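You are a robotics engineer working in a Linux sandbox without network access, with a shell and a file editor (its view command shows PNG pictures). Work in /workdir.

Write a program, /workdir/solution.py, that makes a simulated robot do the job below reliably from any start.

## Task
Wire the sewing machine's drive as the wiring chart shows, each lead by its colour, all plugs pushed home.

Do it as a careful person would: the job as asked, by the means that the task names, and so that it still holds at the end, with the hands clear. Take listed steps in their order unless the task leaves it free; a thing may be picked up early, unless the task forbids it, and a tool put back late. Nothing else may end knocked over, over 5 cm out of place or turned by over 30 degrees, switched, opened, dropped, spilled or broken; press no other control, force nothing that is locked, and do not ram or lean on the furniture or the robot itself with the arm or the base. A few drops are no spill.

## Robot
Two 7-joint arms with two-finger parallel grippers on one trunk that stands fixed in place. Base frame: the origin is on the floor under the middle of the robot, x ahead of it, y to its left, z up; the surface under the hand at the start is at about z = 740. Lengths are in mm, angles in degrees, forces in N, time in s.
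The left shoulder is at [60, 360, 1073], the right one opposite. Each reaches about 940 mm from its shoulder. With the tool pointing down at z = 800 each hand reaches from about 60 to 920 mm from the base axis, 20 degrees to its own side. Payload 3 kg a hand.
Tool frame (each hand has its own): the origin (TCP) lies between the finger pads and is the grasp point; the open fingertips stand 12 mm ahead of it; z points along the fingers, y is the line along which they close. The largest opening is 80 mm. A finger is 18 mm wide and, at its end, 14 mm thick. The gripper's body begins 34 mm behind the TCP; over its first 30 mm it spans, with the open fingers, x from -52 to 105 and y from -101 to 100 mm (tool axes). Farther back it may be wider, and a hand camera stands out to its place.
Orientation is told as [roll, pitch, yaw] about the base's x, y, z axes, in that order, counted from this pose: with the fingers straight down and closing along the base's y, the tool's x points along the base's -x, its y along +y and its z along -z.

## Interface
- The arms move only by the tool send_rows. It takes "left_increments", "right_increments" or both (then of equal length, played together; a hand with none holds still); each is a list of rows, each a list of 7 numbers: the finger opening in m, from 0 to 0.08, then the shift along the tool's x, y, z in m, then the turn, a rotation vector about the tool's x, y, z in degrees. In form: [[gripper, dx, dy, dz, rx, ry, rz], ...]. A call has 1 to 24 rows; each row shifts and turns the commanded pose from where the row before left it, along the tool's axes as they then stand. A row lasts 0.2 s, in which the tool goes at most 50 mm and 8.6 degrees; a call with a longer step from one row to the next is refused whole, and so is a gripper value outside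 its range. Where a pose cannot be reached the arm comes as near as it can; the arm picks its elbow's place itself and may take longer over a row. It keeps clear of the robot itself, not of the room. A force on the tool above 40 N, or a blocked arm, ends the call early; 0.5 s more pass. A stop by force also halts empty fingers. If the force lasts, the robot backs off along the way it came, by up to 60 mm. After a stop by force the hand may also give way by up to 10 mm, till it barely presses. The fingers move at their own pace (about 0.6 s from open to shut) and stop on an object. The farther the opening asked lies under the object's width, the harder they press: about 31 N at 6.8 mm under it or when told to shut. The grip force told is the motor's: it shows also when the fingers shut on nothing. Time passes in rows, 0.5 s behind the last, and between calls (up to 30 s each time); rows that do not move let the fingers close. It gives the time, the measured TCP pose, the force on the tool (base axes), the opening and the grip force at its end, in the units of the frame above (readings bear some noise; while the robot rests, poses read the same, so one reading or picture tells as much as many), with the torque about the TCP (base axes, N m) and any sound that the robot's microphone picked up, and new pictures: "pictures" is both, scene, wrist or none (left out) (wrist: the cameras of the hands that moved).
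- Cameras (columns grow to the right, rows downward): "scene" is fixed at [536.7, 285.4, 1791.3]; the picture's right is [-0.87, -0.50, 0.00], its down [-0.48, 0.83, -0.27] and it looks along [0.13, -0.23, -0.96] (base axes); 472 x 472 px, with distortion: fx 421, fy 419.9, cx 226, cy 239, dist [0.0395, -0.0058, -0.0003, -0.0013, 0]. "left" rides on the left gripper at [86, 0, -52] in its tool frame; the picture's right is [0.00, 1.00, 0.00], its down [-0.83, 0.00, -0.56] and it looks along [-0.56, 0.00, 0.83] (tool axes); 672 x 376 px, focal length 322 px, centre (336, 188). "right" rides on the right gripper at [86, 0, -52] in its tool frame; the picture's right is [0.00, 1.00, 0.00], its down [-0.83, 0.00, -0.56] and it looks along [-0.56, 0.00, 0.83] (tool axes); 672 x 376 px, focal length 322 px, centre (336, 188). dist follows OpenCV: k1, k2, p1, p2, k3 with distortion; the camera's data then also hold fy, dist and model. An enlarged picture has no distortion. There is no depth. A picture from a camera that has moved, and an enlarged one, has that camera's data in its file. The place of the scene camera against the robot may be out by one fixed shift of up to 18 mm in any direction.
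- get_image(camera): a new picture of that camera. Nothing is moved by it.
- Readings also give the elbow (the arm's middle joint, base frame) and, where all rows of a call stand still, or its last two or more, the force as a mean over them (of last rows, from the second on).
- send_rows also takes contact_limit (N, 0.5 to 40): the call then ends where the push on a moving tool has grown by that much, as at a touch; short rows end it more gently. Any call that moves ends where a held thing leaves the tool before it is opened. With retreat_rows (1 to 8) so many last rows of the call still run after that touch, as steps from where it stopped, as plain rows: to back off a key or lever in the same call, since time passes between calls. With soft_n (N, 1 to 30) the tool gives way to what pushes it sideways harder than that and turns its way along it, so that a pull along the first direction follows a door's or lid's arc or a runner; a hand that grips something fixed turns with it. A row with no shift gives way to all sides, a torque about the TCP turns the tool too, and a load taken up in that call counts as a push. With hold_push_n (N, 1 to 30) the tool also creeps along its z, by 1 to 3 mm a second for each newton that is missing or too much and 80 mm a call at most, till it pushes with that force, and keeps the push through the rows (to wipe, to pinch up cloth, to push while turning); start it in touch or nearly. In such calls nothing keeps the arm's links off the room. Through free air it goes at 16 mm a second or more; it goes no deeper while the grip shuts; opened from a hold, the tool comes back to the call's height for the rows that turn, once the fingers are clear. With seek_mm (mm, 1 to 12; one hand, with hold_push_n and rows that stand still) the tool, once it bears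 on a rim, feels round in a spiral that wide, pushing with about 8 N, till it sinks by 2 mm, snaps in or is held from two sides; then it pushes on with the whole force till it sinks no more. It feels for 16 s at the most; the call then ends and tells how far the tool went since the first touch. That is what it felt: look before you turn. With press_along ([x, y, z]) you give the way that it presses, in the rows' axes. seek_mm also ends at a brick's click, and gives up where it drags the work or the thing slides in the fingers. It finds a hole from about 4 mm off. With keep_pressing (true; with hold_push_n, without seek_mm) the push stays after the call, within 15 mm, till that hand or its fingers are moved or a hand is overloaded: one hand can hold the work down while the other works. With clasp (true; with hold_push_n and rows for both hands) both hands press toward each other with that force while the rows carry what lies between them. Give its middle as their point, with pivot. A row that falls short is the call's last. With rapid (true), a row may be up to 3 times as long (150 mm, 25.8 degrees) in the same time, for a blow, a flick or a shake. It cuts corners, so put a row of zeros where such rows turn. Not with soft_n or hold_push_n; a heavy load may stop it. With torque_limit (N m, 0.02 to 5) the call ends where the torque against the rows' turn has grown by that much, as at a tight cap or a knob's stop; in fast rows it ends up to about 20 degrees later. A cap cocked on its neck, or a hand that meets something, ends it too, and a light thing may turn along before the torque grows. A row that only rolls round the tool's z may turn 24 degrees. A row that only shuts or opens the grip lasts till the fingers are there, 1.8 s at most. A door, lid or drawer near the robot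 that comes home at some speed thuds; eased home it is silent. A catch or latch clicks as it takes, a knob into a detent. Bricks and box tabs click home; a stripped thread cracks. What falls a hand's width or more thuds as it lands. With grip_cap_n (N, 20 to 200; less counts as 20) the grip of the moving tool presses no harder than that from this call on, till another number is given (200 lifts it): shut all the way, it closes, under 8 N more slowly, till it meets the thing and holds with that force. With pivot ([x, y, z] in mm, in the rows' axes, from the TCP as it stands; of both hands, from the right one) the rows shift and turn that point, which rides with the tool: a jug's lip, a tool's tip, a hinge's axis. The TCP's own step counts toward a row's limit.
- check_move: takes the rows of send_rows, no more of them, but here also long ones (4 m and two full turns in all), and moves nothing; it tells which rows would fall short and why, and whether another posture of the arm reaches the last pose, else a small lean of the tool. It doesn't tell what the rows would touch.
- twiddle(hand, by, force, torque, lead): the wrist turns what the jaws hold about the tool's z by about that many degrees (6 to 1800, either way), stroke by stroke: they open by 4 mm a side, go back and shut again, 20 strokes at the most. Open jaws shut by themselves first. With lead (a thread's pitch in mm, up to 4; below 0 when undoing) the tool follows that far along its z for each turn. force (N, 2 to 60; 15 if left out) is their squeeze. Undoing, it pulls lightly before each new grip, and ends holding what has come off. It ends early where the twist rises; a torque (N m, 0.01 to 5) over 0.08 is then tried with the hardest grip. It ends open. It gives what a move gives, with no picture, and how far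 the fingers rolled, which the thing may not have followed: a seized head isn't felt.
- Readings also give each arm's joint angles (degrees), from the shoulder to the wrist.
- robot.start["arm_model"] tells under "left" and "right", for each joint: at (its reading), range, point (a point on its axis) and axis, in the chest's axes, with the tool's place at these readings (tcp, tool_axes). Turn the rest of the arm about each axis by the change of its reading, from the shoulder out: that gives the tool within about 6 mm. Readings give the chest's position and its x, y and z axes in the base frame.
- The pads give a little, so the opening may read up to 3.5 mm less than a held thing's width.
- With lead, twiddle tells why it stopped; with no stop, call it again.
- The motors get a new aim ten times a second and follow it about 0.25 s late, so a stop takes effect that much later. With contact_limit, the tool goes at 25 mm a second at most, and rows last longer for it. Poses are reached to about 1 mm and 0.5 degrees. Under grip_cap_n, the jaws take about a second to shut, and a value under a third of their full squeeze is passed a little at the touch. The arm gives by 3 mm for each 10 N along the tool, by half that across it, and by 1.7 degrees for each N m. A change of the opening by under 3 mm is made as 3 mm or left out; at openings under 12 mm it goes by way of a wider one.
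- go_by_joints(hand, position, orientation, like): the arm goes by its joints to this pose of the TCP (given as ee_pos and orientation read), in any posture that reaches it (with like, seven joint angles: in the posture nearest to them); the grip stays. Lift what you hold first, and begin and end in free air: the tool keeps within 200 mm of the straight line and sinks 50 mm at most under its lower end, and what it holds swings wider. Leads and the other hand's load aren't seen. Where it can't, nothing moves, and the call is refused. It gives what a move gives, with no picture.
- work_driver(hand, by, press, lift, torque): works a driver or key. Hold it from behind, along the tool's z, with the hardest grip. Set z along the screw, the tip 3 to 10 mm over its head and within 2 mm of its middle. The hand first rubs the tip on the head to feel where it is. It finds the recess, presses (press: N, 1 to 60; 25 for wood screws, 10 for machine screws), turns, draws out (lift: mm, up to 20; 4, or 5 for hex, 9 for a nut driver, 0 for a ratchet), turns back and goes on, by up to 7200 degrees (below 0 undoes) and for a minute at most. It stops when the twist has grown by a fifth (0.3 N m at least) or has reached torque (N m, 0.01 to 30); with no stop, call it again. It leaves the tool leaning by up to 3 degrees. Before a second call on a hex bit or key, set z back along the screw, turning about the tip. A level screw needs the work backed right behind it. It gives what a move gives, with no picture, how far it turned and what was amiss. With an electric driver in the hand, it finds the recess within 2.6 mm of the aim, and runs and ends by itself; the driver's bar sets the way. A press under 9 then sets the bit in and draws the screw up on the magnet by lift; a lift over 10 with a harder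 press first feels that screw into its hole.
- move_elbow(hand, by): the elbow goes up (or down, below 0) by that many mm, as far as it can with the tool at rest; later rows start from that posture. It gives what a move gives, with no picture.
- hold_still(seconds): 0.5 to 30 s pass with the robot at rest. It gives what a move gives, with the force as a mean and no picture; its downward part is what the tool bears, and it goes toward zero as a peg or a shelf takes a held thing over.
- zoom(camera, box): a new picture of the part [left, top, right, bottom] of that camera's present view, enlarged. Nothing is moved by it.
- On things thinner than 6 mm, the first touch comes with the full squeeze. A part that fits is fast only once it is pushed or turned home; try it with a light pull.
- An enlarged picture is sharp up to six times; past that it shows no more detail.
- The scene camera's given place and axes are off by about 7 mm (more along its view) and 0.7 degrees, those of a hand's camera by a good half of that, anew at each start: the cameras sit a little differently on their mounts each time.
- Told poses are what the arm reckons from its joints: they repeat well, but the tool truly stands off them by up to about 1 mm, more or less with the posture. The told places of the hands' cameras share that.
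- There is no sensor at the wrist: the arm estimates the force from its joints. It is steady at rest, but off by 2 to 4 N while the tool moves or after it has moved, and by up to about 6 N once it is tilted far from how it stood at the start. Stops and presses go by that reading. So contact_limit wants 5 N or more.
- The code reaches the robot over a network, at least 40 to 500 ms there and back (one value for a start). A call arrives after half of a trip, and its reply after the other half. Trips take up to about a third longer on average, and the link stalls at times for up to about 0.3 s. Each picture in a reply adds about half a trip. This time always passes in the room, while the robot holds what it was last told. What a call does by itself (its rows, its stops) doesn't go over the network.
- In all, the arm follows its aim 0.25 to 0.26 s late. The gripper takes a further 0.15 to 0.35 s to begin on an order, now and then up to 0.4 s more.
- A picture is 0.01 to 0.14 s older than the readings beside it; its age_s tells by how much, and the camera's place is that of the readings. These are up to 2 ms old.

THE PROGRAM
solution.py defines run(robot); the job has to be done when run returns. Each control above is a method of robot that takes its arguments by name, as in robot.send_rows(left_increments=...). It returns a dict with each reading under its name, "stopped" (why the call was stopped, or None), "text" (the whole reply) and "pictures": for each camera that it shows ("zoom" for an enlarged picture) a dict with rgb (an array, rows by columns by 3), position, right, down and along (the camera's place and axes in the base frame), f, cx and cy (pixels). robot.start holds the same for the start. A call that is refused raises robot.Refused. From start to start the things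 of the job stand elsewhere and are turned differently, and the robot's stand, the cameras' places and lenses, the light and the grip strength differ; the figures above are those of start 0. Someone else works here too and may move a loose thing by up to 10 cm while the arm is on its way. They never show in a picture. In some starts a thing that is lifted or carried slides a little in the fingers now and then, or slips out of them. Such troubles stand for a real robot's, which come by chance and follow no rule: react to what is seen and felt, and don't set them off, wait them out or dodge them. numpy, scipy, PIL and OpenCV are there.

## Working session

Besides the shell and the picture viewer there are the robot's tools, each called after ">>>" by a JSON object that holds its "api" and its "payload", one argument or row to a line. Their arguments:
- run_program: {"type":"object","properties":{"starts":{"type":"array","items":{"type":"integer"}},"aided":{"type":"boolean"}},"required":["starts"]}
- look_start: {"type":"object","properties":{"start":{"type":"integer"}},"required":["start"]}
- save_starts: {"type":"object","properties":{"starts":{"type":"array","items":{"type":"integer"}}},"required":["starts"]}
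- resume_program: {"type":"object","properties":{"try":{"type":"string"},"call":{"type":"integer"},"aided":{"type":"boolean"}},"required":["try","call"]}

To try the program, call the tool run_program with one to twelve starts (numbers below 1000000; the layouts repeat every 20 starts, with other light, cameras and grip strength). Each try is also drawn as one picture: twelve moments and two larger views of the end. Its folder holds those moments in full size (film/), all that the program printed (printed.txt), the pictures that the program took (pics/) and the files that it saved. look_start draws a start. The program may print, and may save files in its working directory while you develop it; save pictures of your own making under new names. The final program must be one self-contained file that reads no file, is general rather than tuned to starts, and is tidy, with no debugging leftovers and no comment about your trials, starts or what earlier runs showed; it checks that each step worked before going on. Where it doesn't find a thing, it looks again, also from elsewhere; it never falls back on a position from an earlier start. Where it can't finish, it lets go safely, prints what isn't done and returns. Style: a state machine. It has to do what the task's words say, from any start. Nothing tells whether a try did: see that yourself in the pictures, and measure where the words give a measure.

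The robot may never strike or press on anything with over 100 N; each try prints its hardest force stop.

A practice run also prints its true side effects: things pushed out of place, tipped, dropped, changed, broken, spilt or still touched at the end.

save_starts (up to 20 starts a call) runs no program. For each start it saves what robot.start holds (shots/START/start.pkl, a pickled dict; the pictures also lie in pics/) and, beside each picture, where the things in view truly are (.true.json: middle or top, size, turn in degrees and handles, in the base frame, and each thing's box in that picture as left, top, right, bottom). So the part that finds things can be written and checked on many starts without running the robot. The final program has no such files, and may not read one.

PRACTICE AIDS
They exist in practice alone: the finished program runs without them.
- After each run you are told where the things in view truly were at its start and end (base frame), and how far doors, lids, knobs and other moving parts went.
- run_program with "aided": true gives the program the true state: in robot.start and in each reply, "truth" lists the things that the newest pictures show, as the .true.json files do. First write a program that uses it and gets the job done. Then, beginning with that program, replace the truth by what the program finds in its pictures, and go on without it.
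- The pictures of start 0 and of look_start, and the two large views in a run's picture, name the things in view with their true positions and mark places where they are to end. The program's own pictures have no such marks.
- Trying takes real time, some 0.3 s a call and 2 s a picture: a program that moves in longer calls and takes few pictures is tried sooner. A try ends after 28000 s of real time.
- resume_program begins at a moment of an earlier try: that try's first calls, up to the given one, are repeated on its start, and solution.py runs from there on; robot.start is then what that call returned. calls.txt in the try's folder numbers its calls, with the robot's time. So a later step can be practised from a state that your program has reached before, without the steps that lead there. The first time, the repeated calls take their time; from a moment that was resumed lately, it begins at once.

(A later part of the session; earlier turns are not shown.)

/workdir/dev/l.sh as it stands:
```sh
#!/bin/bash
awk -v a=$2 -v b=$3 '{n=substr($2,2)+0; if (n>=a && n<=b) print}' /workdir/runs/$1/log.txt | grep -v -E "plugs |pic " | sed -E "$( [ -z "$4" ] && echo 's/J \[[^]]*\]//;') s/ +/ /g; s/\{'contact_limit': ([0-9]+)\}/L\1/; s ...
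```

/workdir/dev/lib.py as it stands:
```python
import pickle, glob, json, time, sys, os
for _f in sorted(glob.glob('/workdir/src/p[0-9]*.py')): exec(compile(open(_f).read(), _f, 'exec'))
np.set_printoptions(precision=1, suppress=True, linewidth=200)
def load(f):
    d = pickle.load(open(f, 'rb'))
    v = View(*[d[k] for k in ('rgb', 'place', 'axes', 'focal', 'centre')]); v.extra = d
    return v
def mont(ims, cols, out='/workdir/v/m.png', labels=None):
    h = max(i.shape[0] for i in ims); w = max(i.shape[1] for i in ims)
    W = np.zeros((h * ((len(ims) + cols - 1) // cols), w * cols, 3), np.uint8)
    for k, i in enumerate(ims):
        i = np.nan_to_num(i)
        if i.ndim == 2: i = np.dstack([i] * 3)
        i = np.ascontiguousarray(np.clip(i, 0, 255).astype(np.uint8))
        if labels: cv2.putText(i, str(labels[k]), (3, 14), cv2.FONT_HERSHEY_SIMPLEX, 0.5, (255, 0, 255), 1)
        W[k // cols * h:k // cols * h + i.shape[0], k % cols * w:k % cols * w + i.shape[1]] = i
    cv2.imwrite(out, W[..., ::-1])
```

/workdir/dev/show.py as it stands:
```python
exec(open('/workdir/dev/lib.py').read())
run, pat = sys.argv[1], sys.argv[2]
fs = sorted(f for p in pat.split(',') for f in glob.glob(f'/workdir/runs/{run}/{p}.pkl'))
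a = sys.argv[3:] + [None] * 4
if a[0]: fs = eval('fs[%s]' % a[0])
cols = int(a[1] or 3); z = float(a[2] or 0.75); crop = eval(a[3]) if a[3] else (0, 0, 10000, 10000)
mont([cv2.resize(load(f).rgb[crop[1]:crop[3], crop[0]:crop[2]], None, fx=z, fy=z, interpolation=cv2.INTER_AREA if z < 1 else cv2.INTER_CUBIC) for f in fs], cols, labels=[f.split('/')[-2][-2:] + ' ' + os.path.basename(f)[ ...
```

```bash
cd /workdir; dev/s '029_start12' 260; dev/l.sh 029_start12 0 16 | cut -c1-150; grep -h "plugs " runs/029_start12/log.txt | cut -c1-220; python dev/show.py 029_start12 '*_look' '' 3 0.9
```

```text
== 029_start12
 |SHED c2
686 c14 green d-498 y209 -82°  op23 RUN-24 c5.4 3 |w16.3 |h11.0 ok
754 c55 red d-425 y279 185° CORD ln10 op18 c8.8 None |w3.0 |to d-600 y364 185° c4.4 <c75 thud>
c0 STATE look left
c1 go_b l [622.5 199.5 1030.5] [-0.2 20.9 -0.3] F [-1.0 -1.3 -4.0] w 40.4 0.0 
c2 STATE shed left
c3 go_b l [575.8 240.2 925.5] [-0.2 -20.3 0.0] F [0.4 -1.8 -0.5] w 40.4 0.0 
c4 l L15 [576.1 239.4 865.8] [0.2 -64.6 0.1] F [-0.5 -2.6 -0.2] w 40.4 0.1 
c5 l L15 [575.4 239.5 864.9] [57.7 -14.1 -20.9] F [-0.5 -3.0 -2.3] w 40.4 0.0 
c6 l L15 [575.2 239.5 865.4] [0.0 -25.1 0.0] F [0.4 -2.0 -1.5] w 40.4 0.1 
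c7 l L15 [575.5 240.0 864.7] [-57.8 -14.0 20.9] F [-1.0 0.3 1.8] w 40.4 0.1 
c8 l L15 [575.6 239.7 865.5] [0.2 -25.3 -0.1] F [-1.1 -0.9 -1.3] w 40.4 0.1 
c8 NOTE SHED c2
c8 STATE rise left
c10 l L10 [575.7 239.8 884.9] [-0.1 0.0 0.0] F [-1.1 0.4 -1.4] w 40.4 0.0 
c12 l L10 [575.6 239.9 980.3] [-0.1 -0.1 0.0] F [-1.2 -0.8 -3.1] w 40.4 0.1 
c12 STATE look left
c13 go_b l [622.3 199.5 1031.1] [-0.1 21.3 -0.2] F [-1.4 1.4 -1.9] w 40.4 0.1 
c14 STATE choose left
c14 grasp green(497.9 209.1 -82 m0.88) BEHIND (497 218 -82) sk0 ln30 op23 RUN-24 c5.4 3 cpu 0.7
c14 STATE approach left
c15 go_b l [500.1 193.9 865.2] [-0.1 -30.0 -81.6] F [0.1 -1.0 0.8] w 40.4 0.1 
c16 l [499.6 194.4 814.8] [-0.2 -30.0 -81.6] F [-0.7 1.3 2.2] w 0.0 18.4 
 686.3 c14   plugs yellow(597.9 88.1 -60 m0.92) red(469.3 219.6 -106 m0.95) green(497.9 209.1 -82 m0.88) black(552.9 -105.4 84 m0.83) blue(584.2 -71.3 109 m0.73)
 754.1 c55   plugs yellow(597.4 91.1 -68 m0.93) black(553.0 -105.0 84 m0.83) blue(584.5 -70.5 110 m0.70) red(425.3 279.1 185 m0.00)
 799.5 c76   plugs yellow(586.9 124.1 -72 m0.96) red(645.5 207.3 -71 m0.94) black(553.3 -105.3 83 m0.79) blue(584.5 -71.3 109 m0.71)
```

View /workdir/v/m.png

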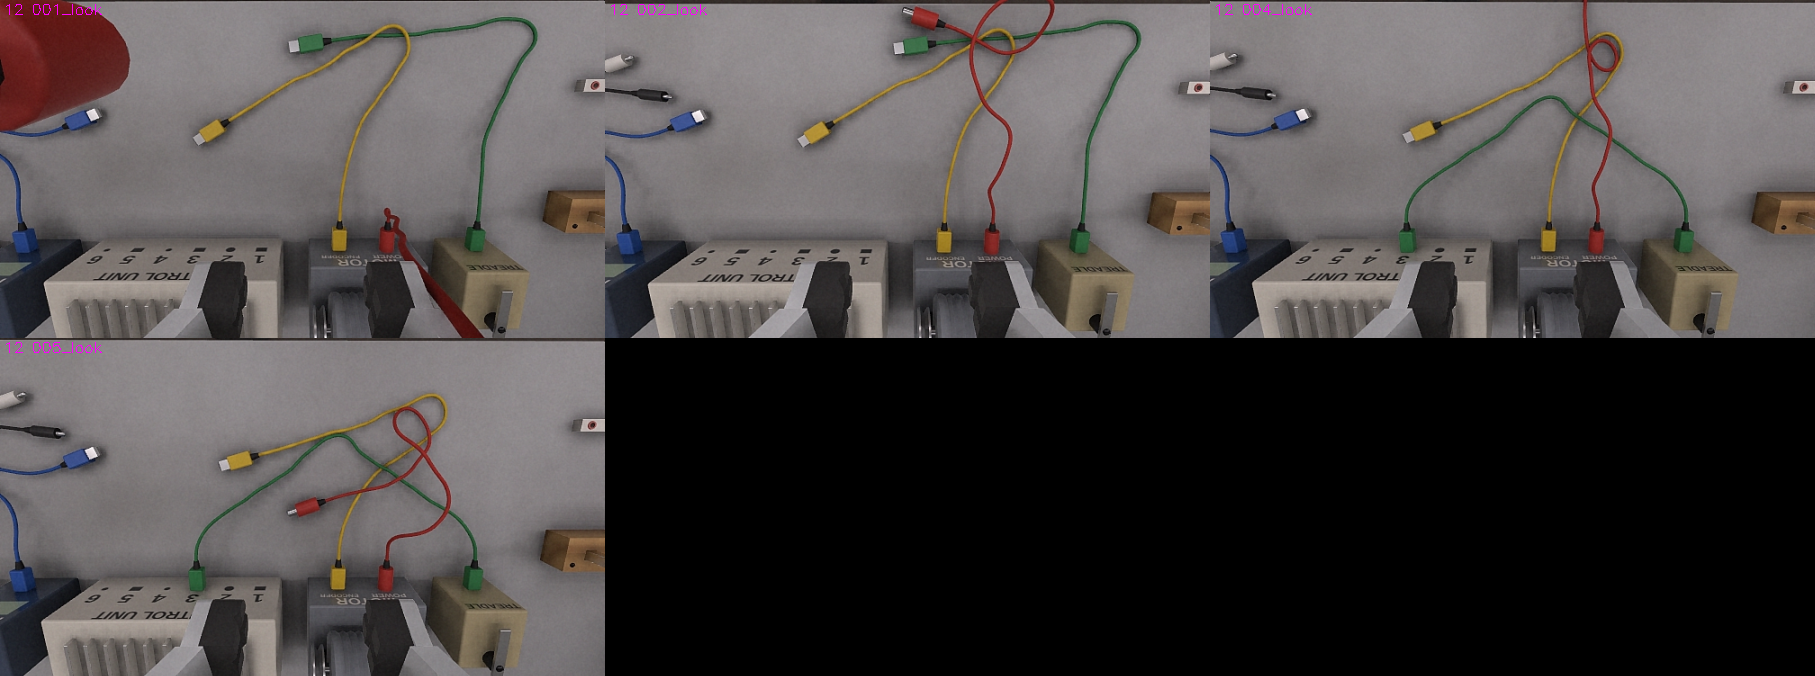

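```bash
cd /workdir && cat b.sh && ./b.sh && wc -l solution.py src/*.py && ls
```

```text
#!/bin/bash
cd /workdir
if [ "$1" = final ]; then cat src/p[0-9]*.py > solution.py; else cat src/p[0-9]*.py dev/dbg.py > solution.py; for x in "$@"; do echo "$x" >> solution.py; done; fi
python -m py_compile solution.py && wc -l solution.py
1530 solution.py
  1530 solution.py
    58 src/p0_head.py
    69 src/p1_arm.py
   236 src/p2_hand.py
   132 src/p3_sockets.py
   201 src/p4_plugs.py
   224 src/p5_plan.py
   539 src/p6_job.py
  2989 total
__pycache__
b.sh
dev
pics
runs
shots
solution.py
src
start0
v
```

```bash
cd /workdir && cat src/p0_head.py src/p1_arm.py src/p2_hand.py
```

```text
"""Wires the sewing machine's drive: every lead from the control unit to the unit that the chart names.

Lengths are in mm, angles in degrees and forces in N, in the base frame unless told otherwise.
"""
import itertools
import math
from collections import Counter
from contextlib import suppress
from dataclasses import dataclass, replace

import cv2
import numpy as np
from scipy.ndimage import percentile_filter
from scipy.optimize import least_squares
from scipy.spatial.transform import Rotation as Rot

# The wiring chart: each lead's colour, its kind of plug, and its sockets on the control unit and on the other unit.
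CHART = {
    'yellow': ('flat', '1', 'encoder'),
    'red': ('thick', '2', 'power'),
    'green': ('flat', '3', 'treadle'),
    'black': ('thin', '4', 'lifter'),
    'blue': ('flat', '5', 'panel'),
    'white': ('thin', '6', 'lamp'),
}
SOCKET_KINDS = {name: kind for kind, *names in CHART.values() for name in names}
# The other units' sockets from the control unit outward, to its left (1) and to its right (-1).
UNIT_SOCKETS = {1: ('encoder', 'power', 'treadle'), -1: ('panel', 'lifter', 'lamp')}

TABLE = 740.0
TABLE_BOX = (np.array([-1e4, -1e4, 0]), np.array([1e4, 1e4, TABLE]))
SOCKET_HEIGHT = 34.0
X, Y, Z = np.eye(3)
FINGERS_DOWN = np.diag([-1.0, 1.0, -1.0])
CAMERA_IN_TOOL = np.array([86.0, 0.0, -52.0])


class Trouble(Exception):
    """A step could not be done."""


def tool_axes(yaw, lean):
    """The tool's axes with the fingers leaning from straight down toward the direction yaw."""
    return Rot.from_euler('yz', [-lean, yaw], degrees=True).as_matrix() @ FINGERS_DOWN


def heading(yaw):
    return np.array([math.cos(math.radians(yaw)), math.sin(math.radians(yaw)), 0.0])


def wrap(angle):
    return (angle + 180) % 360 - 180


def grid(*ranges):
    return np.array(list(itertools.product(*ranges)), float)


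def turn(axis, angle):
    """Rotation matrices about one axis, for an array of angles in radians."""
    return Rot.from_rotvec(np.multiply.outer(np.atleast_1d(angle), axis)).as_matrix()


def angle_about(axis, a, b):
    """The turn about the axis that brings a round to b."""
    return np.arctan2(np.cross(a, b) @ axis, np.sum(a * b, -1) - (a @ axis) * (b @ axis))


def two_turns(w1, w2, a, b, sign):
    """Angles (t1, t2) with turn(w1, t1) @ turn(w2, t2) @ a = b, for axes at right angles."""
    c1, c2 = b @ w1, a @ w2
    with np.errstate(invalid='ignore'):
        c3 = sign * np.sqrt(np.sum(a * a, -1) - c1 ** 2 - c2 ** 2)
    mid = c1[:, None] * w1 + c2[:, None] * w2 + c3[:, None] * np.cross(w1, w2)
    return angle_about(w1, mid, b), angle_about(w2, a, mid)


class Arm:
    """Kinematics of one arm, from the model that the robot tells."""

    def __init__(self, start, hand):
        model, chest = start['arm_model'][hand], np.array(start['chest position'])
        self.at, self.range = np.array(model['at']), np.array(model['range'])
        self.point, self.tcp = np.array(model['point']) + chest, np.array(model['tcp']) + chest
        self.axis = np.array(model['axis'])
        self.axis /= np.linalg.norm(self.axis, axis=1)[:, None]
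        self.tool = Rot.from_matrix(np.array(model['tool_axes']).T).as_matrix()

    def forward(self, q):
        """For postures q (n, 7): the TCPs, the tool axes and a point on every joint."""
        q = np.radians(np.atleast_2d(q) - self.at)
        R, t, joints = np.tile(np.eye(3), (len(q), 1, 1)), np.zeros((len(q), 3)), []
        for point, axis, angle in zip(self.point, self.axis, q.T):
            joints.append(R @ point + t)
            R = R @ turn(axis, angle)
            t = joints[-1] - R @ point
        return R @ self.tcp + t, R @ self.tool, np.stack(joints, 1)

    def postures(self, p, R):
        """A dense sample of the postures within the joint ranges that reach the pose."""
        w, shoulder, elbow, wrist = self.axis, self.point[0], self.point[3], self.point[4]
        t7 = np.radians(np.arange(*self.range[6], 2.0) - self.at[6])
        R7 = R @ self.tool.T
        R6 = R7 @ turn(w[6], -t7)
        reach = p + R7 @ (self.point[6] - self.tcp) + R6 @ (wrist - self.point[6]) - shoulder
        upper, fore = (v - w[3] * (v @ w[3]) for v in (shoulder - elbow, wrist - elbow))
        cos = (upper @ upper + fore @ fore - np.sum(reach ** 2, 1)) / (2 * np.linalg.norm(upper) * np.linalg.norm(fore))
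        ok = np.abs(cos) < 1
        t7, R6, reach = t7[ok], R6[ok], reach[ok]
        if not ok.any():
            return np.zeros((0, 7))
        bend = angle_about(w[3], fore, upper)
        t4 = bend - np.sign(bend) * np.arccos(cos[ok])
        back = turn(w[3], -t4) @ (shoulder - elbow) + elbow - wrist
        found = []
        for wrist_side in (1, -1):
            t5, t6 = np.nan_to_num(two_turns(w[4], w[5], -np.einsum('nji,nj->ni', R6, reach), back, wrist_side), nan=9.0)
            R3 = R6 @ (turn(w[3], t4) @ turn(w[4], t5) @ turn(w[5], t6)).transpose(0, 2, 1)
            for shoulder_side in (1, -1):
                t1, t2 = np.nan_to_num(two_turns(w[0], w[1], np.tile(w[2], (len(R3), 1)), R3 @ w[2], shoulder_side))
                t3 = angle_about(w[2], w[1], (turn(w[0], t1) @ turn(w[1], t2)).transpose(0, 2, 1) @ R3 @ w[1])
                found.append(np.degrees([t1, t2, t3, t4, t5, t6, t7]).T[t5 != 9.0] + self.at)
        middle = self.range.mean(1)
        q = (np.vstack(found) - middle + 180) % 360 - 180 + middle
        return q[np.all((q > self.range[:, 0]) & (q < self.range[:, 1]), 1)]


@dataclass
class View:
    """A picture with its camera; the columns of axes are the picture's right, down and along."""
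    rgb: np.ndarray
    place: np.ndarray
    axes: np.ndarray
    focal: float
    centre: np.ndarray

    def project(self, points):
        local = (points - self.place) @ self.axes
        return self.centre + self.focal * local[..., :2] / np.maximum(local[..., 2:], 1.0)

    def sample(self, image, points):
        """The image's values at a two-dimensional array of points; nan outside the picture."""
        return sample(image, self.project(points))

    def remounted(self, mount):
        """The same picture with its camera shifted and turned in its own axes."""
        return replace(self, place=self.place + self.axes @ mount[:3],
                       axes=self.axes @ Rot.from_rotvec(mount[3:], degrees=True).as_matrix())


def sample(image, pixels):
    return cv2.remap(image, pixels.astype(np.float32), None, cv2.INTER_LINEAR, borderValue=(np.nan,) * 4)


def hand_outline(opening):
    """Points on the hand's fingers, body, rear box and camera, in the tool's axes."""
    finger = np.vstack([grid([-9, 9], opening / 2 + np.array([0, 0.5, 1]) * thickness, [z])
                        for z, thickness in ((12, 15), (0, 17), (-12, 21), (-24, 26))])
    return np.vstack([
        finger, finger * [1, -1, 1],
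        grid([-13, 0, 13], np.linspace(-101, 101, 13), [-34]),
        grid([-22, 22], np.linspace(-101, 101, 13), [-46]),
        grid([-32, 32], np.linspace(-101, 101, 5), [-100]),
        grid([-52], [-17, 17], [-45, -88]),
        grid([91], [-22, -11, 0, 11, 22], [-47]),
        grid([108], [-22, -11, 0, 11, 22], [-70])])


def clearance(points, boxes):
    """How far points stand outside the nearest of some boxes, each given by two corners."""
    return np.min([np.maximum(low - points, points - high).max(-1) for low, high in boxes], 0)


# The force that bends the arm back by a millimetre as it pushes toward the units.
STIFFNESS = 3.3


class Hand:
    """One arm with its gripper and its camera."""

    def __init__(self, robot, name):
        self.robot, self.name = robot, name
        self.side = 1 if name == 'left' else -1
        self.arm = Arm(robot.start, name)
        self.opening = 80.0
        self.mount = np.zeros(6)
        self.bench = None
        self.heard = set()
        self.read(robot.start)
        self.rest = self.force

    def read(self, reply, aim=None):
        """Takes the readings of a reply and tells whether the hand got to its aim, from which further rows count."""
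        self.tcp = np.array(reply[self.name + '_ee_pos'])
        self.axes = Rot.from_euler('xyz', reply[self.name + '_orientation'], degrees=True).as_matrix() @ FINGERS_DOWN
        self.joints = np.array(reply[self.name + '_joint angles'])
        self.width, self.force = reply[self.name + '_grip_width'], np.array(reply[self.name + '_ft_force'])
        self.stopped = reply['stopped'] or ''
        self.heard |= set(reply['text'].partition('heard:')[2].partition('\n')[0].replace(',', ' ').split())
        miss = np.inf if aim is None or self.stopped else np.linalg.norm(aim[0] - self.tcp)
        self.aim = aim if miss < 14 else (self.tcp, self.axes)
        return miss < 2.5

    def rows(self, point, axes, step):
        """The arguments for a straight move from the present aim."""
        start, first = self.aim
        spin = Rot.from_matrix(first.T @ axes).as_rotvec(degrees=True)
        count = min(24, math.ceil(max(np.linalg.norm(point - start) / step, np.linalg.norm(spin) / 6, 1)))
        on_the_way = first @ Rot.from_rotvec(np.outer(np.arange(count) / count, spin), degrees=True).as_matrix()
        rows = [[self.opening / 1000, *((point - start) @ now / count / 1000), *(spin / count)] for now in on_the_way]
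        return {self.name + '_increments': np.array(rows).tolist()}

    def line(self, point, axes=None, step=30.0, **options):
        """Goes straight to a pose near by, and tells whether it got there."""
        axes = self.aim[1] if axes is None else axes
        return self.read(self.robot.send_rows(**self.rows(point, axes, step), **options), (point, axes))

    def shift(self, by, **options):
        return self.line(self.aim[0] + by, **options)

    def grip(self, opening):
        self.opening = opening
        self.shift(np.zeros(3))

    def shut(self, width):
        """Shuts the fingers slowly down to the width of what they should meet, and then with all their force."""
        self.opening = 0
        for _ in range(4):
            rows = [[opening / 1000, 0, 0, 0, 0, 0, 0] for opening in [*np.arange(self.width - 4, width - 4, -4.0).tolist(), 0]]
            self.read(self.robot.send_rows(**{self.name + '_increments': rows}), self.aim)
            if 'left the tool' not in self.stopped:
                break
        if self.stopped:
            raise Trouble(f'the {self.name} fingers were stopped as they shut')

    def feel(self, point, axes=None):
        """Goes slowly to a pose where nothing should be in the way, and no cord should hold the hand back."""
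        axes = self.aim[1] if axes is None else axes
        if 'fall short' in self.robot.check_move(**self.rows(point, axes, 20))['text']:
            self.shift(max(0, TABLE + 60 - self.tcp[2]) * Z, step=5, contact_limit=10)
            self.travel(np.maximum(point, [-np.inf, -np.inf, TABLE + 60]), axes, slack=35)
        for step, limit in (20, 10), (3, 7):
            if self.line(point, axes, step, contact_limit=limit):
                return
            self.aim = self.tcp, self.axes
        raise Trouble(f'the {self.name} hand is held up at {np.round(self.tcp)}')

    def push(self, force, speed):
        """Goes toward the units until the push has grown by a force, and eases off there."""
        self.line(np.r_[self.aim[0][0] + 24 * speed, self.tcp[1:]], step=speed, contact_limit=force)

    def press(self, force, farthest):
        """Presses toward the units until a snap is heard, giving way sideways, and wiggling once the force is reached."""
        wiggles = [Z, -Z, -Z, Z, Y, -Y, -Y, Y]
        for _ in range(24):
            load = self.force - self.rest
            if 'snap' in self.heard or self.tcp[0] > farthest or not wiggles:
                break
            ahead = np.clip((force + load[0]) / STIFFNESS, -1, 2.5)
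            self.shift(ahead * X + (np.clip(load / 6, -1, 1) * (Y + Z) if ahead > 0.6 else 1.2 * wiggles.pop(0)))
            if self.stopped:
                return
        self.shift(min(0, (self.force - self.rest)[0] + 5) / STIFFNESS * X)

    def seek(self, force):
        """Feels round for a hole in the units' faces and presses into it."""
        still = {self.name + '_increments': [[self.opening / 1000, 0, 0, 0, 0, 0, 0]] * 6}
        self.read(self.robot.send_rows(**still, hold_push_n=force, press_along=(X @ self.aim[1]).tolist(), seek_mm=4))
        if not self.stopped:
            self.push(2, speed=0.4)

    def look(self):
        shot = self.robot.get_image(camera=self.name)['pictures'][self.name]
        axes = Rot.from_matrix(np.array([shot['right'], shot['down'], shot['along']]).T).as_matrix()
        view = View(shot['rgb'], np.array(shot['position']), axes, shot['f'], np.array([shot['cx'], shot['cy']]))
        return view.remounted(self.mount)

    def strain(self, q):
        """How awkward postures are: near joint limits, with the elbow low or inward, or twisted."""
        margin = np.minimum(q - self.arm.range[:, 0], self.arm.range[:, 1] - q)
        elbow = self.arm.forward(q)[2][:, 3]
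        return (np.sum(3 * np.exp(-margin / 4), 1) + (np.maximum(0, 1250 - elbow[:, 2]) / 120) ** 2
                + (np.maximum(0, 170 - self.side * elbow[:, 1]) / 80) ** 2
                + np.abs(q[:, 4]) / 120 + 5 * (np.abs(q[:, 2]) > 115))

    def ease(self, point, axes):
        """The strain of the best posture for a pose."""
        options = self.arm.postures(point, axes)
        return self.strain(options).min() if len(options) else np.inf

    def route(self, first, last, slack, arch=0.0, depth=2):
        """Postures that lead on to the last one with the TCP within slack of a straight or arched way."""
        share = np.linspace(0, 1, 13)[:, None]
        tcp, axes, _ = self.arm.forward(first + share * (last - first))
        straight = tcp[0] + share * (tcp[-1] - tcp[0])
        if depth and (arch or np.linalg.norm(tcp - straight, axis=1).max() > slack):
            options = self.arm.postures(straight[6] + arch * (Z - X / 2), axes[6])
            if len(options):
                via = options[np.argmin(self.strain(options) + np.linalg.norm(options - (first + last) / 2, axis=1) / 15)]
                return self.route(first, via, slack, 0, depth - 1) + self.route(via, last, slack, 0, depth - 1)
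        return [last]

    def is_clear(self, way, reach):
        """Whether the hand and the wrist stay clear on a way, and the TCP and the camera within reach of straight lines."""
        q = np.vstack([np.linspace(a, b, 20) for a, b in zip(way, way[1:])])
        tcp, axes, joints = self.arm.forward(q)
        outline = tcp[:, None] + hand_outline(self.opening) @ axes.transpose(0, 2, 1)
        obstacles = self.bench.obstacles() if self.bench else [TABLE_BOX]
        room = np.minimum(clearance(outline, obstacles).min(1), clearance(joints[:, 3:], obstacles[:4]).min(1) - 70)
        ends = np.stack([tcp, tcp + axes @ CAMERA_IN_TOOL], 1)
        stray = np.linalg.norm(ends[:, None] - np.linspace(ends[0], ends[-1], 30), axis=3).min(1).max()
        low_enough = tcp[:, 2].min() > min(tcp[0, 2], tcp[-1, 2], TABLE + 100) - 12
        return room.min() > min(20, room[0] - 3, room[-1] - 3) and stray < reach and low_enough

    def ways(self, point, axes, slack, onward):
        """Clear ways to a pose, as lists of postures, the best first."""
        goals = self.arm.postures(point, axes)
        later = self.arm.postures(onward, axes) if onward is not None else []
        if not len(goals):
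            return
        cost = self.strain(goals) + np.linalg.norm(goals - self.joints, axis=1) / 200
        if len(later):
            cost += np.min(self.strain(later) + np.linalg.norm(goals[:, None] - later, axis=2) / 15, 1)
        distinct = []
        for index in np.argsort(cost):
            if all(np.linalg.norm(goals[index] - goals[other]) > 40 for other in distinct):
                distinct.append(index)
        for index, arch in sorted(itertools.product(distinct[:12], (0, 40, 100)), key=lambda c: cost[c[0]] + c[1] / 80):
            way = self.route(self.joints, goals[index], slack, arch)
            if self.is_clear([self.joints] + way, 2 * slack + 1.2 * arch):
                yield way

    def hop(self, point, axes, posture):
        angles = Rot.from_matrix(axes @ FINGERS_DOWN).as_euler('xyz', degrees=True)
        reply = self.robot.go_by_joints(hand=self.name, position=point.tolist(), orientation=angles.tolist(),
                                        like=posture.tolist())
        return self.read(reply, (point, axes))

    def travel(self, point, axes, slack=70.0, onward=None):
        """Goes through free air to a pose, in a posture that leaves room to move on from there, or to a given point."""
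        for attempt in range(4):
            way = next(itertools.islice(self.ways(point, axes, slack, onward), attempt, None), None)
            if way is None:
                break
            tcps, frames, _ = self.arm.forward(np.array(way))
            tcps[-1], frames[-1] = point, axes
            try:
                if all(self.hop(*stage) for stage in zip(tcps, frames, way)):
                    return
            except self.robot.Refused:
                continue
            if self.stopped:
                break
        raise Trouble(f'the {self.name} hand has no free way to {np.round(point)}')

    def aim_camera(self, place, yaw, lean):
        axes = tool_axes(yaw, lean)
        self.travel(place - axes @ CAMERA_IN_TOOL, axes)

    def park(self):
        self.travel(np.array([350.0, 480.0 * self.side, TABLE + 340]), FINGERS_DOWN)
```

```bash
cd /workdir && cat src/p3_sockets.py src/p4_plugs.py
```

```text
def beside(image, outlines, gap, count=1):
    """The image's values just inside and just outside a batch of outlines that run clockwise in the picture."""
    along = np.diff(outlines, axis=1)[:, :, None]
    inward = along[..., ::-1] * [-1, 1] / (np.linalg.norm(along, axis=-1, keepdims=True) + 1e-9)
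    on = outlines[:, :-1, None] + along * ((np.arange(count) + 0.5) / count)[:, None]
    return [sample(image, (on + side * gap * inward).reshape(len(outlines), -1, 2)) for side in (1, -1)]


def climb(score, start, steps, rounds=5):
    """The parameters near start with the highest score, by ever finer grids; score takes a batch."""
    best, steps = np.array(start, float), np.array(steps, float)
    around = grid(*[range(-2, 3)] * len(best))
    for _ in range(rounds):
        scores = score(best + around * steps)
        best = best + around[np.argmax(scores)] * steps
        steps *= 0.5
    return best, scores.max()


def log_picture(view, blur=0.7):
    return np.log(cv2.GaussianBlur(view.rgb.astype(np.float32), (0, 0), blur) + 12)


# The outline of a dark finger pad at the full opening, in the axes of a camera that sits as it should.
PAD = np.array([[51, 55.1, 97.4], [51, 40.0, 87.0], [51, 38.8, 84.9], [51, 30.4, 98.7], [40, 30.3, 97.9],
                [40, 33.6, 100.3], [40, 34.6, 98.9], [40, 37.0, 102.9], [40, 41.3, 104.7], [40, 45.8, 101.8]])


def camera_shift(view):
    """How far the camera sits off its told place, in its own axes, from where it sees the open fingers."""
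    grey = log_picture(view).mean(2)

    def score(shifts, gap):
        pads = [view.place + (pad - shifts[:, None]) @ view.axes.T for pad in (PAD * [-1, 1, 1], PAD[::-1])]
        sides = [beside(grey, view.project(pad), gap, 5) for pad in pads]
        return np.mean([np.clip(np.nan_to_num(outer - inner), -0.2, 0.8) for inner, outer in sides], (0, 2))

    shifts = grid(np.arange(-10, 10.1, 1), np.arange(-10, 10.1, 1), np.arange(-16, 16.1, 2))
    return climb(lambda batch: score(batch, 1.0), shifts[np.argmax(score(shifts, 3.0))], [0.5, 0.5, 1.0])


def ring(width, height, square):
    """A closed outline across the x axis: a rectangle or an ellipse."""
    angles = np.radians(np.arange(0, 361, 45))
    across = np.stack([np.cos(angles), np.sin(angles)], 1)
    across = np.round(across) if square else across * 1.05
    return np.column_stack([np.zeros(len(angles)), across * [width / 2, height / 2]])


HOLES = {'flat': ring(13, 9.5, True), 'thick': ring(10.6, 10.6, False), 'thin': ring(6.6, 6.6, False)}
CONTROL_PITCH = 39.0


def hole_score(view, grey, kind, centres):
    """How much darker it is inside a socket's outline than on its rim or outside, all the way round."""
    outlines = view.project(centres[:, None] + HOLES[kind])
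    inner, outer = beside(grey, outlines, 1.6, 2)
    rim = beside(grey, outlines, 0.0, 2)[0]
    contrast = np.clip(np.nan_to_num(np.maximum(rim, outer) - inner), -0.5, 1.2)
    return contrast.mean(1) - contrast.std(1)


def find_control_unit(view):
    """The middle of the control unit's six sockets, and how well they match."""
    grey, steps = log_picture(view).mean(2), 30
    ys = np.arange(-450, 450, CONTROL_PITCH / steps)
    best = (None, -np.inf)
    for x in np.arange(view.place[0] + 120, view.place[0] + 560, 2.0):
        line = np.column_stack([np.full(len(ys), x), ys, np.full(len(ys), TABLE + SOCKET_HEIGHT)])
        scores = {kind: hole_score(view, grey, kind, line) for kind in HOLES}
        match = np.mean([np.roll(scores[SOCKET_KINDS[str(index + 1)]], index * steps) for index in range(6)], 0)
        if match.max() > best[1]:
            best = (line[np.argmax(match)] - 2.5 * CONTROL_PITCH * Y, match.max())
    return best


def sight_holes(view, face):
    """The sockets that a picture shows on the plane of the units' faces: (y, kind, pixel) for each."""
    grey, kinds = log_picture(view).mean(2), list(HOLES)
    reach = 0.93 * np.linalg.norm([face - view.place[0], view.place[2] - TABLE - SOCKET_HEIGHT])
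    centres = grid([face], view.place[1] + np.arange(-reach, reach, 0.7),
                   TABLE + SOCKET_HEIGHT + np.arange(-6, 6.1, 0.75))
    scores = np.array([hole_score(view, grey, kind, centres) for kind in kinds])
    found = []
    while scores.max() > 0.18:
        index, place = np.unravel_index(np.argmax(scores), scores.shape)
        kind, near = kinds[index], centres[place]
        off, _ = climb(lambda batch: hole_score(view, grey, kind, near + batch @ [Y, Z]), [0, 0], [0.3, 0.3], 3)
        if abs(near[1] - view.place[1]) < reach - 8:
            found.append((near[1] + off[0], kind, view.project(near + off @ [Y, Z])))
        scores[:, np.abs(centres[:, 1] - near[1]) < 20] = 0
    return found


def name_sockets(sightings, middle, side):
    """Rough y of the sockets by name: the control unit's by number, the others by their order and shape."""
    ys = {str(number): middle[1] + (3.5 - number) * CONTROL_PITCH for number in range(1, 7)}
    reached = 3 * CONTROL_PITCH
    for name in UNIT_SOCKETS[side]:
        beyond = [side * (y - middle[1]) for y, kind, _ in sightings if kind == SOCKET_KINDS[name]]
        beyond = [distance for distance in beyond if reached + 30 < distance < reached + 135]
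        if not beyond:
            raise Trouble(f'the socket {name} is not seen')
        reached = np.median([distance for distance in beyond if distance < min(beyond) + 15])
        ys[name] = middle[1] + side * reached
    return ys


def locate_sockets(wide, close, shift, middle, side):
    """The sockets' places by name and the camera's mount, fitted together to a wide and some close pictures."""
    mount = np.r_[shift, 0, 0, 0]
    views = [wide] + close
    sightings = [sight_holes(view.remounted(mount), middle[0]) for view in views]
    ys = name_sockets(sum(sightings[1:], []), middle, side)
    seen = [(view, index, pixel) for view, holes in zip(views, sightings) for y, _, pixel in holes
            for index, rough in enumerate(ys.values()) if abs(y - rough) < 12]
    pads = PAD.mean(0) * [0, 1, 1]
    start = np.r_[mount, middle[0], middle[2], list(ys.values())]

    def misfit(x):
        errors = [(x[:3] + Rot.from_rotvec(x[3:6], degrees=True).apply(pads - shift) - pads) * 2, x[3:6], (x - start)[8:] / 100]
        for view, index, pixel in seen:
            socket, true = np.array([x[6], x[8 + index], x[7]]), view.remounted(x[:6])
            errors.append((true.project(socket) - pixel) * ((socket - true.place) @ true.axes[:, 2]) / true.focal)
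        return np.concatenate(errors)

    fit = least_squares(misfit, start, loss='soft_l1', f_scale=0.4)
    if len(seen) < 12 or np.percentile(np.abs(fit.fun), 90) > 1.0:
        raise Trouble('the pictures of the sockets disagree')
    return {name: np.array([fit.x[6], y, fit.x[7]]) for name, y in zip(ys, fit.x[8:])}, fit.x[:6]


# A plug's own axes: the origin in the middle of its body, x toward its metal tip, z up.
BODY_SIZES = {'flat': (17.0, 14.0), 'thick': (18.0, 18.0), 'thin': (13.0, 13.0)}
TIP_LENGTHS = {'flat': 12.0, 'thick': 12.0, 'thin': 9.0}
BODY_END = 14.0
SLEEVE_END = -25.0
CORD_HEIGHT = TABLE + 6
HUES = {'red': (1.0, -0.5, -0.5), 'yellow': (0.7, 0.4, -1.0), 'green': (-0.7, 0.8, -0.1), 'blue': (-0.8, -0.15, 1.0)}


@dataclass
class Plug:
    """A plug as it lies on the table, or as it stands out of a socket."""
    colour: str
    x: float
    y: float
    yaw: float
    match: float = 0.0
    seated: bool = False

    @property
    def kind(self):
        return CHART[self.colour][0]

    @property
    def width(self):
        return BODY_SIZES[self.kind][0]

    @property
    def pose(self):
        return np.array([self.x, self.y, self.yaw])

    @property
    def middle(self):
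        return np.array([self.x, self.y, TABLE + (SOCKET_HEIGHT if self.seated else BODY_SIZES[self.kind][1] / 2)])

    def body(self, inset=0.0):
        """Points round both ends of the body, in the plug's axes."""
        width, height = BODY_SIZES[self.kind]
        end = ring(width - 2 * inset, height - 2 * inset, self.kind == 'flat')
        return np.vstack([end + (BODY_END - inset) * X, end - (BODY_END - inset) * X])

    def placed(self, points, poses=None):
        """Points of the plug's axes in the base frame, for its own pose or for a batch of (x, y, yaw)."""
        if poses is None:
            return self.placed(points, self.pose[None])[0]
        origins = np.column_stack([poses[:, :2], np.full(len(poses), self.middle[2])])
        return origins[:, None] + points @ turn(Z, np.radians(poses[:, 2])).transpose(0, 2, 1)

    def distance(self, points):
        """How far points lie outside the plug, seen from above."""
        offset = points[..., :2] - self.middle[:2]
        along, aside = offset @ heading(self.yaw)[:2], np.abs(offset @ heading(self.yaw + 90)[:2])
        half = self.width / 2 - (0 if self.kind == 'flat' else 0.7)
        parts = (-BODY_END, BODY_END, half), (0, BODY_END + TIP_LENGTHS[self.kind], half - 3), (SLEEVE_END, 0, 3.5)
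        gaps = [np.maximum(np.maximum(back - along, along - front), aside - side) for back, front, side in parts]
        return np.min(gaps, 0).astype(np.float32)

    def contour(self, view):
        """The points of the body that make its outline in a picture, clockwise and closed."""
        points = self.body()
        hull = cv2.convexHull(view.project(self.placed(points)).astype(np.float32), returnPoints=False)[:, 0]
        return points[np.r_[hull, hull[0]]]


def ramp(value, low, high):
    return np.clip((value - low) / (high - low), 0, 1)


def table_grid(low, high, step, height):
    xs, ys = np.meshgrid(np.arange(low[0], high[0], step), np.arange(low[1], high[1], step), indexing='ij')
    return np.dstack([xs, ys, np.full_like(xs, height)])


def colour_maps(view, area):
    """For each lead's colour, how much every pixel has of it, judged against the bare table round it."""
    picture = log_picture(view, 0.6)
    bare = view.sample(picture, table_grid(*area, 3.0, TABLE)).reshape(-1, 3)
    picture -= np.nanmedian(bare, 0)
    light = picture.mean(2)
    tint = picture - light[..., None]
    strength = np.linalg.norm(tint, axis=2)
    maps = {'all': picture}
    for colour, hue in HUES.items():
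        hue = np.array(hue, np.float32) - np.mean(hue, dtype=np.float32)
        agreement = tint @ hue / np.linalg.norm(hue) / (strength + 1e-6)
        maps[colour] = ramp(agreement, 0.80, 0.90) * ramp(strength, 0.12, 0.36)
    grey = 1 - ramp(strength, 0.14, 0.28)
    small = cv2.resize(light, None, fx=0.2, fy=0.2, interpolation=cv2.INTER_AREA)
    around = np.maximum(cv2.resize(percentile_filter(small, 72, 21), light.shape[::-1]), -0.25)
    maps['black'] = grey * ramp(around - light, 0.35, 0.70)
    maps['white'] = grey * ramp(light - around, 0.02, 0.18)
    return maps


def along_contour(view, image, plug, poses, gap):
    """An image's values inside and outside a plug's outline for a batch of poses, and each sample's share of it."""
    outlines = view.project(plug.placed(plug.contour(view), poses))
    shares = np.repeat(np.linalg.norm(np.diff(outlines[0], axis=0), axis=1), 4)
    return *beside(image, outlines, gap, 4), shares / shares.sum()


def plug_score(view, maps, plug, poses):
    """How well poses of a plug fit a picture: a body of its colour, and a black sleeve and a cord behind it."""
    def at(name, points):
        return np.nan_to_num(view.sample(maps[name], plug.placed(np.array(points, float), poses))).mean(1)

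    own, half = plug.colour, plug.width / 2
    scale = view.focal / np.linalg.norm(plug.middle - view.place)
    inner, outer, shares = along_contour(view, maps[own], plug, poses, 2.0 * scale)
    if own == 'white':
        inner = np.fmax(inner, along_contour(view, maps[own], plug, poses, 4.5 * scale)[0])
    edge = np.nan_to_num(inner - outer) @ shares
    filled = at(own, grid([-8, -4, 0, 5, 10], [-half / 2, 0, half / 2], [3]))
    sleeve = at('black', [[-21, 0, 0], [-22.5, 0, 0], [-19, 0, 1]])
    cord = np.max([at(own, [[-29, aside, -2], [-32, aside * 1.3, -2]]) for aside in (-2, 0, 2)], 0)
    cord -= at(own, grid([-28, -31], [-8, 8], [0]))
    tip = 1 - at(own if own != 'white' else 'black', grid([21, 24, 27], [0], [1]))
    return edge * (0.15 + 0.35 * filled + 0.25 * sleeve + 0.15 * cord + 0.1 * tip)


def edge_score(view, picture, plug, poses):
    """How sharply the picture changes across a plug's outline."""
    inner, outer, shares = along_contour(view, picture, plug, poses, 0.9)
    return np.tanh(np.linalg.norm(np.nan_to_num(inner - outer), axis=-1) / 0.5) @ shares


def fit_plug(view, maps, plug, steps=(1.5, 1.5, 5.0)):
    """The pose near a guess at which a plug fits best, first by its colours, then by its edges too."""
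    pose = plug.pose
    for sharp in (0, 1):
        pose, _ = climb(lambda poses: plug_score(view, maps, plug, poses) + sharp * edge_score(view, maps['all'], plug, poses),
                        pose, np.array(steps) / (1 + 2 * sharp), 3)
        plug = Plug(plug.colour, pose[0], pose[1], wrap(pose[2]))
    return replace(plug, match=plug_score(view, maps, plug, pose[None])[0])


def find_plugs(view, maps, area, colour):
    """The plugs of one colour that lie on an area of the table, the clearest first."""
    points = table_grid(*area, 1.0, TABLE + 8)
    disc = cv2.getStructuringElement(cv2.MORPH_ELLIPSE, (13, 13)).astype(np.float32)
    solid = cv2.filter2D(np.nan_to_num(view.sample(maps[colour], points)), -1, disc / disc.sum())
    solid += cv2.GaussianBlur(solid, (0, 0), 6) - 1.5 * cv2.blur(solid, (71, 71))
    found = []
    for _ in range(8):
        row, column = np.unravel_index(np.argmax(solid), solid.shape)
        if solid[row, column] < 0.5:
            break
        cv2.circle(solid, (column, row), 14, 0, -1)
        x, y, _ = points[row, column]
        tries = []
        for yaw in range(-180, 180, 20):
            poses = grid(x + np.arange(-6, 7, 2), y + np.arange(-6, 7, 2), [yaw - 5, yaw + 5])
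            scores = plug_score(view, maps, Plug(colour, x, y, yaw), poses)
            tries.append(Plug(colour, *poses[np.argmax(scores)], scores.max()))
        found.append(fit_plug(view, maps, max(tries, key=lambda plug: plug.match)))
    plugs = []
    for plug in sorted(found, key=lambda plug: -plug.match):
        if plug.match > 0.25 and all(np.linalg.norm(plug.middle - other.middle) > 13 for other in plugs):
            plugs.append(plug)
    return plugs


def moved(poses, ahead, aside=0.0):
    """Poses (x, y, yaw) shifted along and across their own headings."""
    x, y, yaw = poses.T
    cos, sin = np.cos(np.radians(yaw)), np.sin(np.radians(yaw))
    return np.column_stack([x + ahead * cos - aside * sin, y + ahead * sin + aside * cos, yaw])


def trace_cord(view, colour_map, plug, steps):
    """Poses along as much of a plug's cord as a picture shows, 8 mm apart from its sleeve on, each heading toward the plug."""
    ray = plug.placed(SLEEVE_END * X[None])[0] - view.place
    poses = [np.r_[(view.place + ray * (CORD_HEIGHT - view.place[2]) / ray[2])[:2], plug.yaw]]
    bends = np.arange(-40, 41, 5)
    while len(poses) < steps:
        tries = poses[-1] + np.outer(bends, Z)
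        behind = np.stack([moved(tries, -back) for back in range(2, 17)], 1) * [1, 1, 0] + CORD_HEIGHT * Z
        scores = np.nan_to_num(view.sample(colour_map, behind)).mean(1) - np.abs(bends) / 300
        if scores.max() < 0.2:
            break
        poses.append(moved(tries[[np.argmax(scores)]], -8.0)[0])
    return np.array(poses)


def plug_at_end(view, maps, colour, cord):
    """The plug at the end of a traced cord; if none is seen there, a stand-in for it with no match."""
    for plug in find_plugs(view, maps, cord[-1, :2] + [[-70], [70]], colour):
        if np.linalg.norm(cord[-8:, :2] - plug.placed(SLEEVE_END * X[None])[:, :2], axis=1).min() < 20:
            return plug
    return Plug(colour, *moved(cord[-1:] + 180 * Z, -SLEEVE_END)[0])


def fit_seated(view, maps, colour, socket):
    """The plug that best fits a picture as standing straight out of a socket, home or not."""
    plug = Plug(colour, socket[0] - BODY_END, socket[1], 0.0, seated=True)
    poses = plug.pose + grid(np.arange(-12, 4.1, 0.5), np.arange(-2, 2.1), [-6, 0, 6])
    matches = plug_score(view, maps, plug, poses)
    best = np.argmax(matches + edge_score(view, maps['all'], plug, poses))
    return Plug(colour, *poses[best], matches[best], True)
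```

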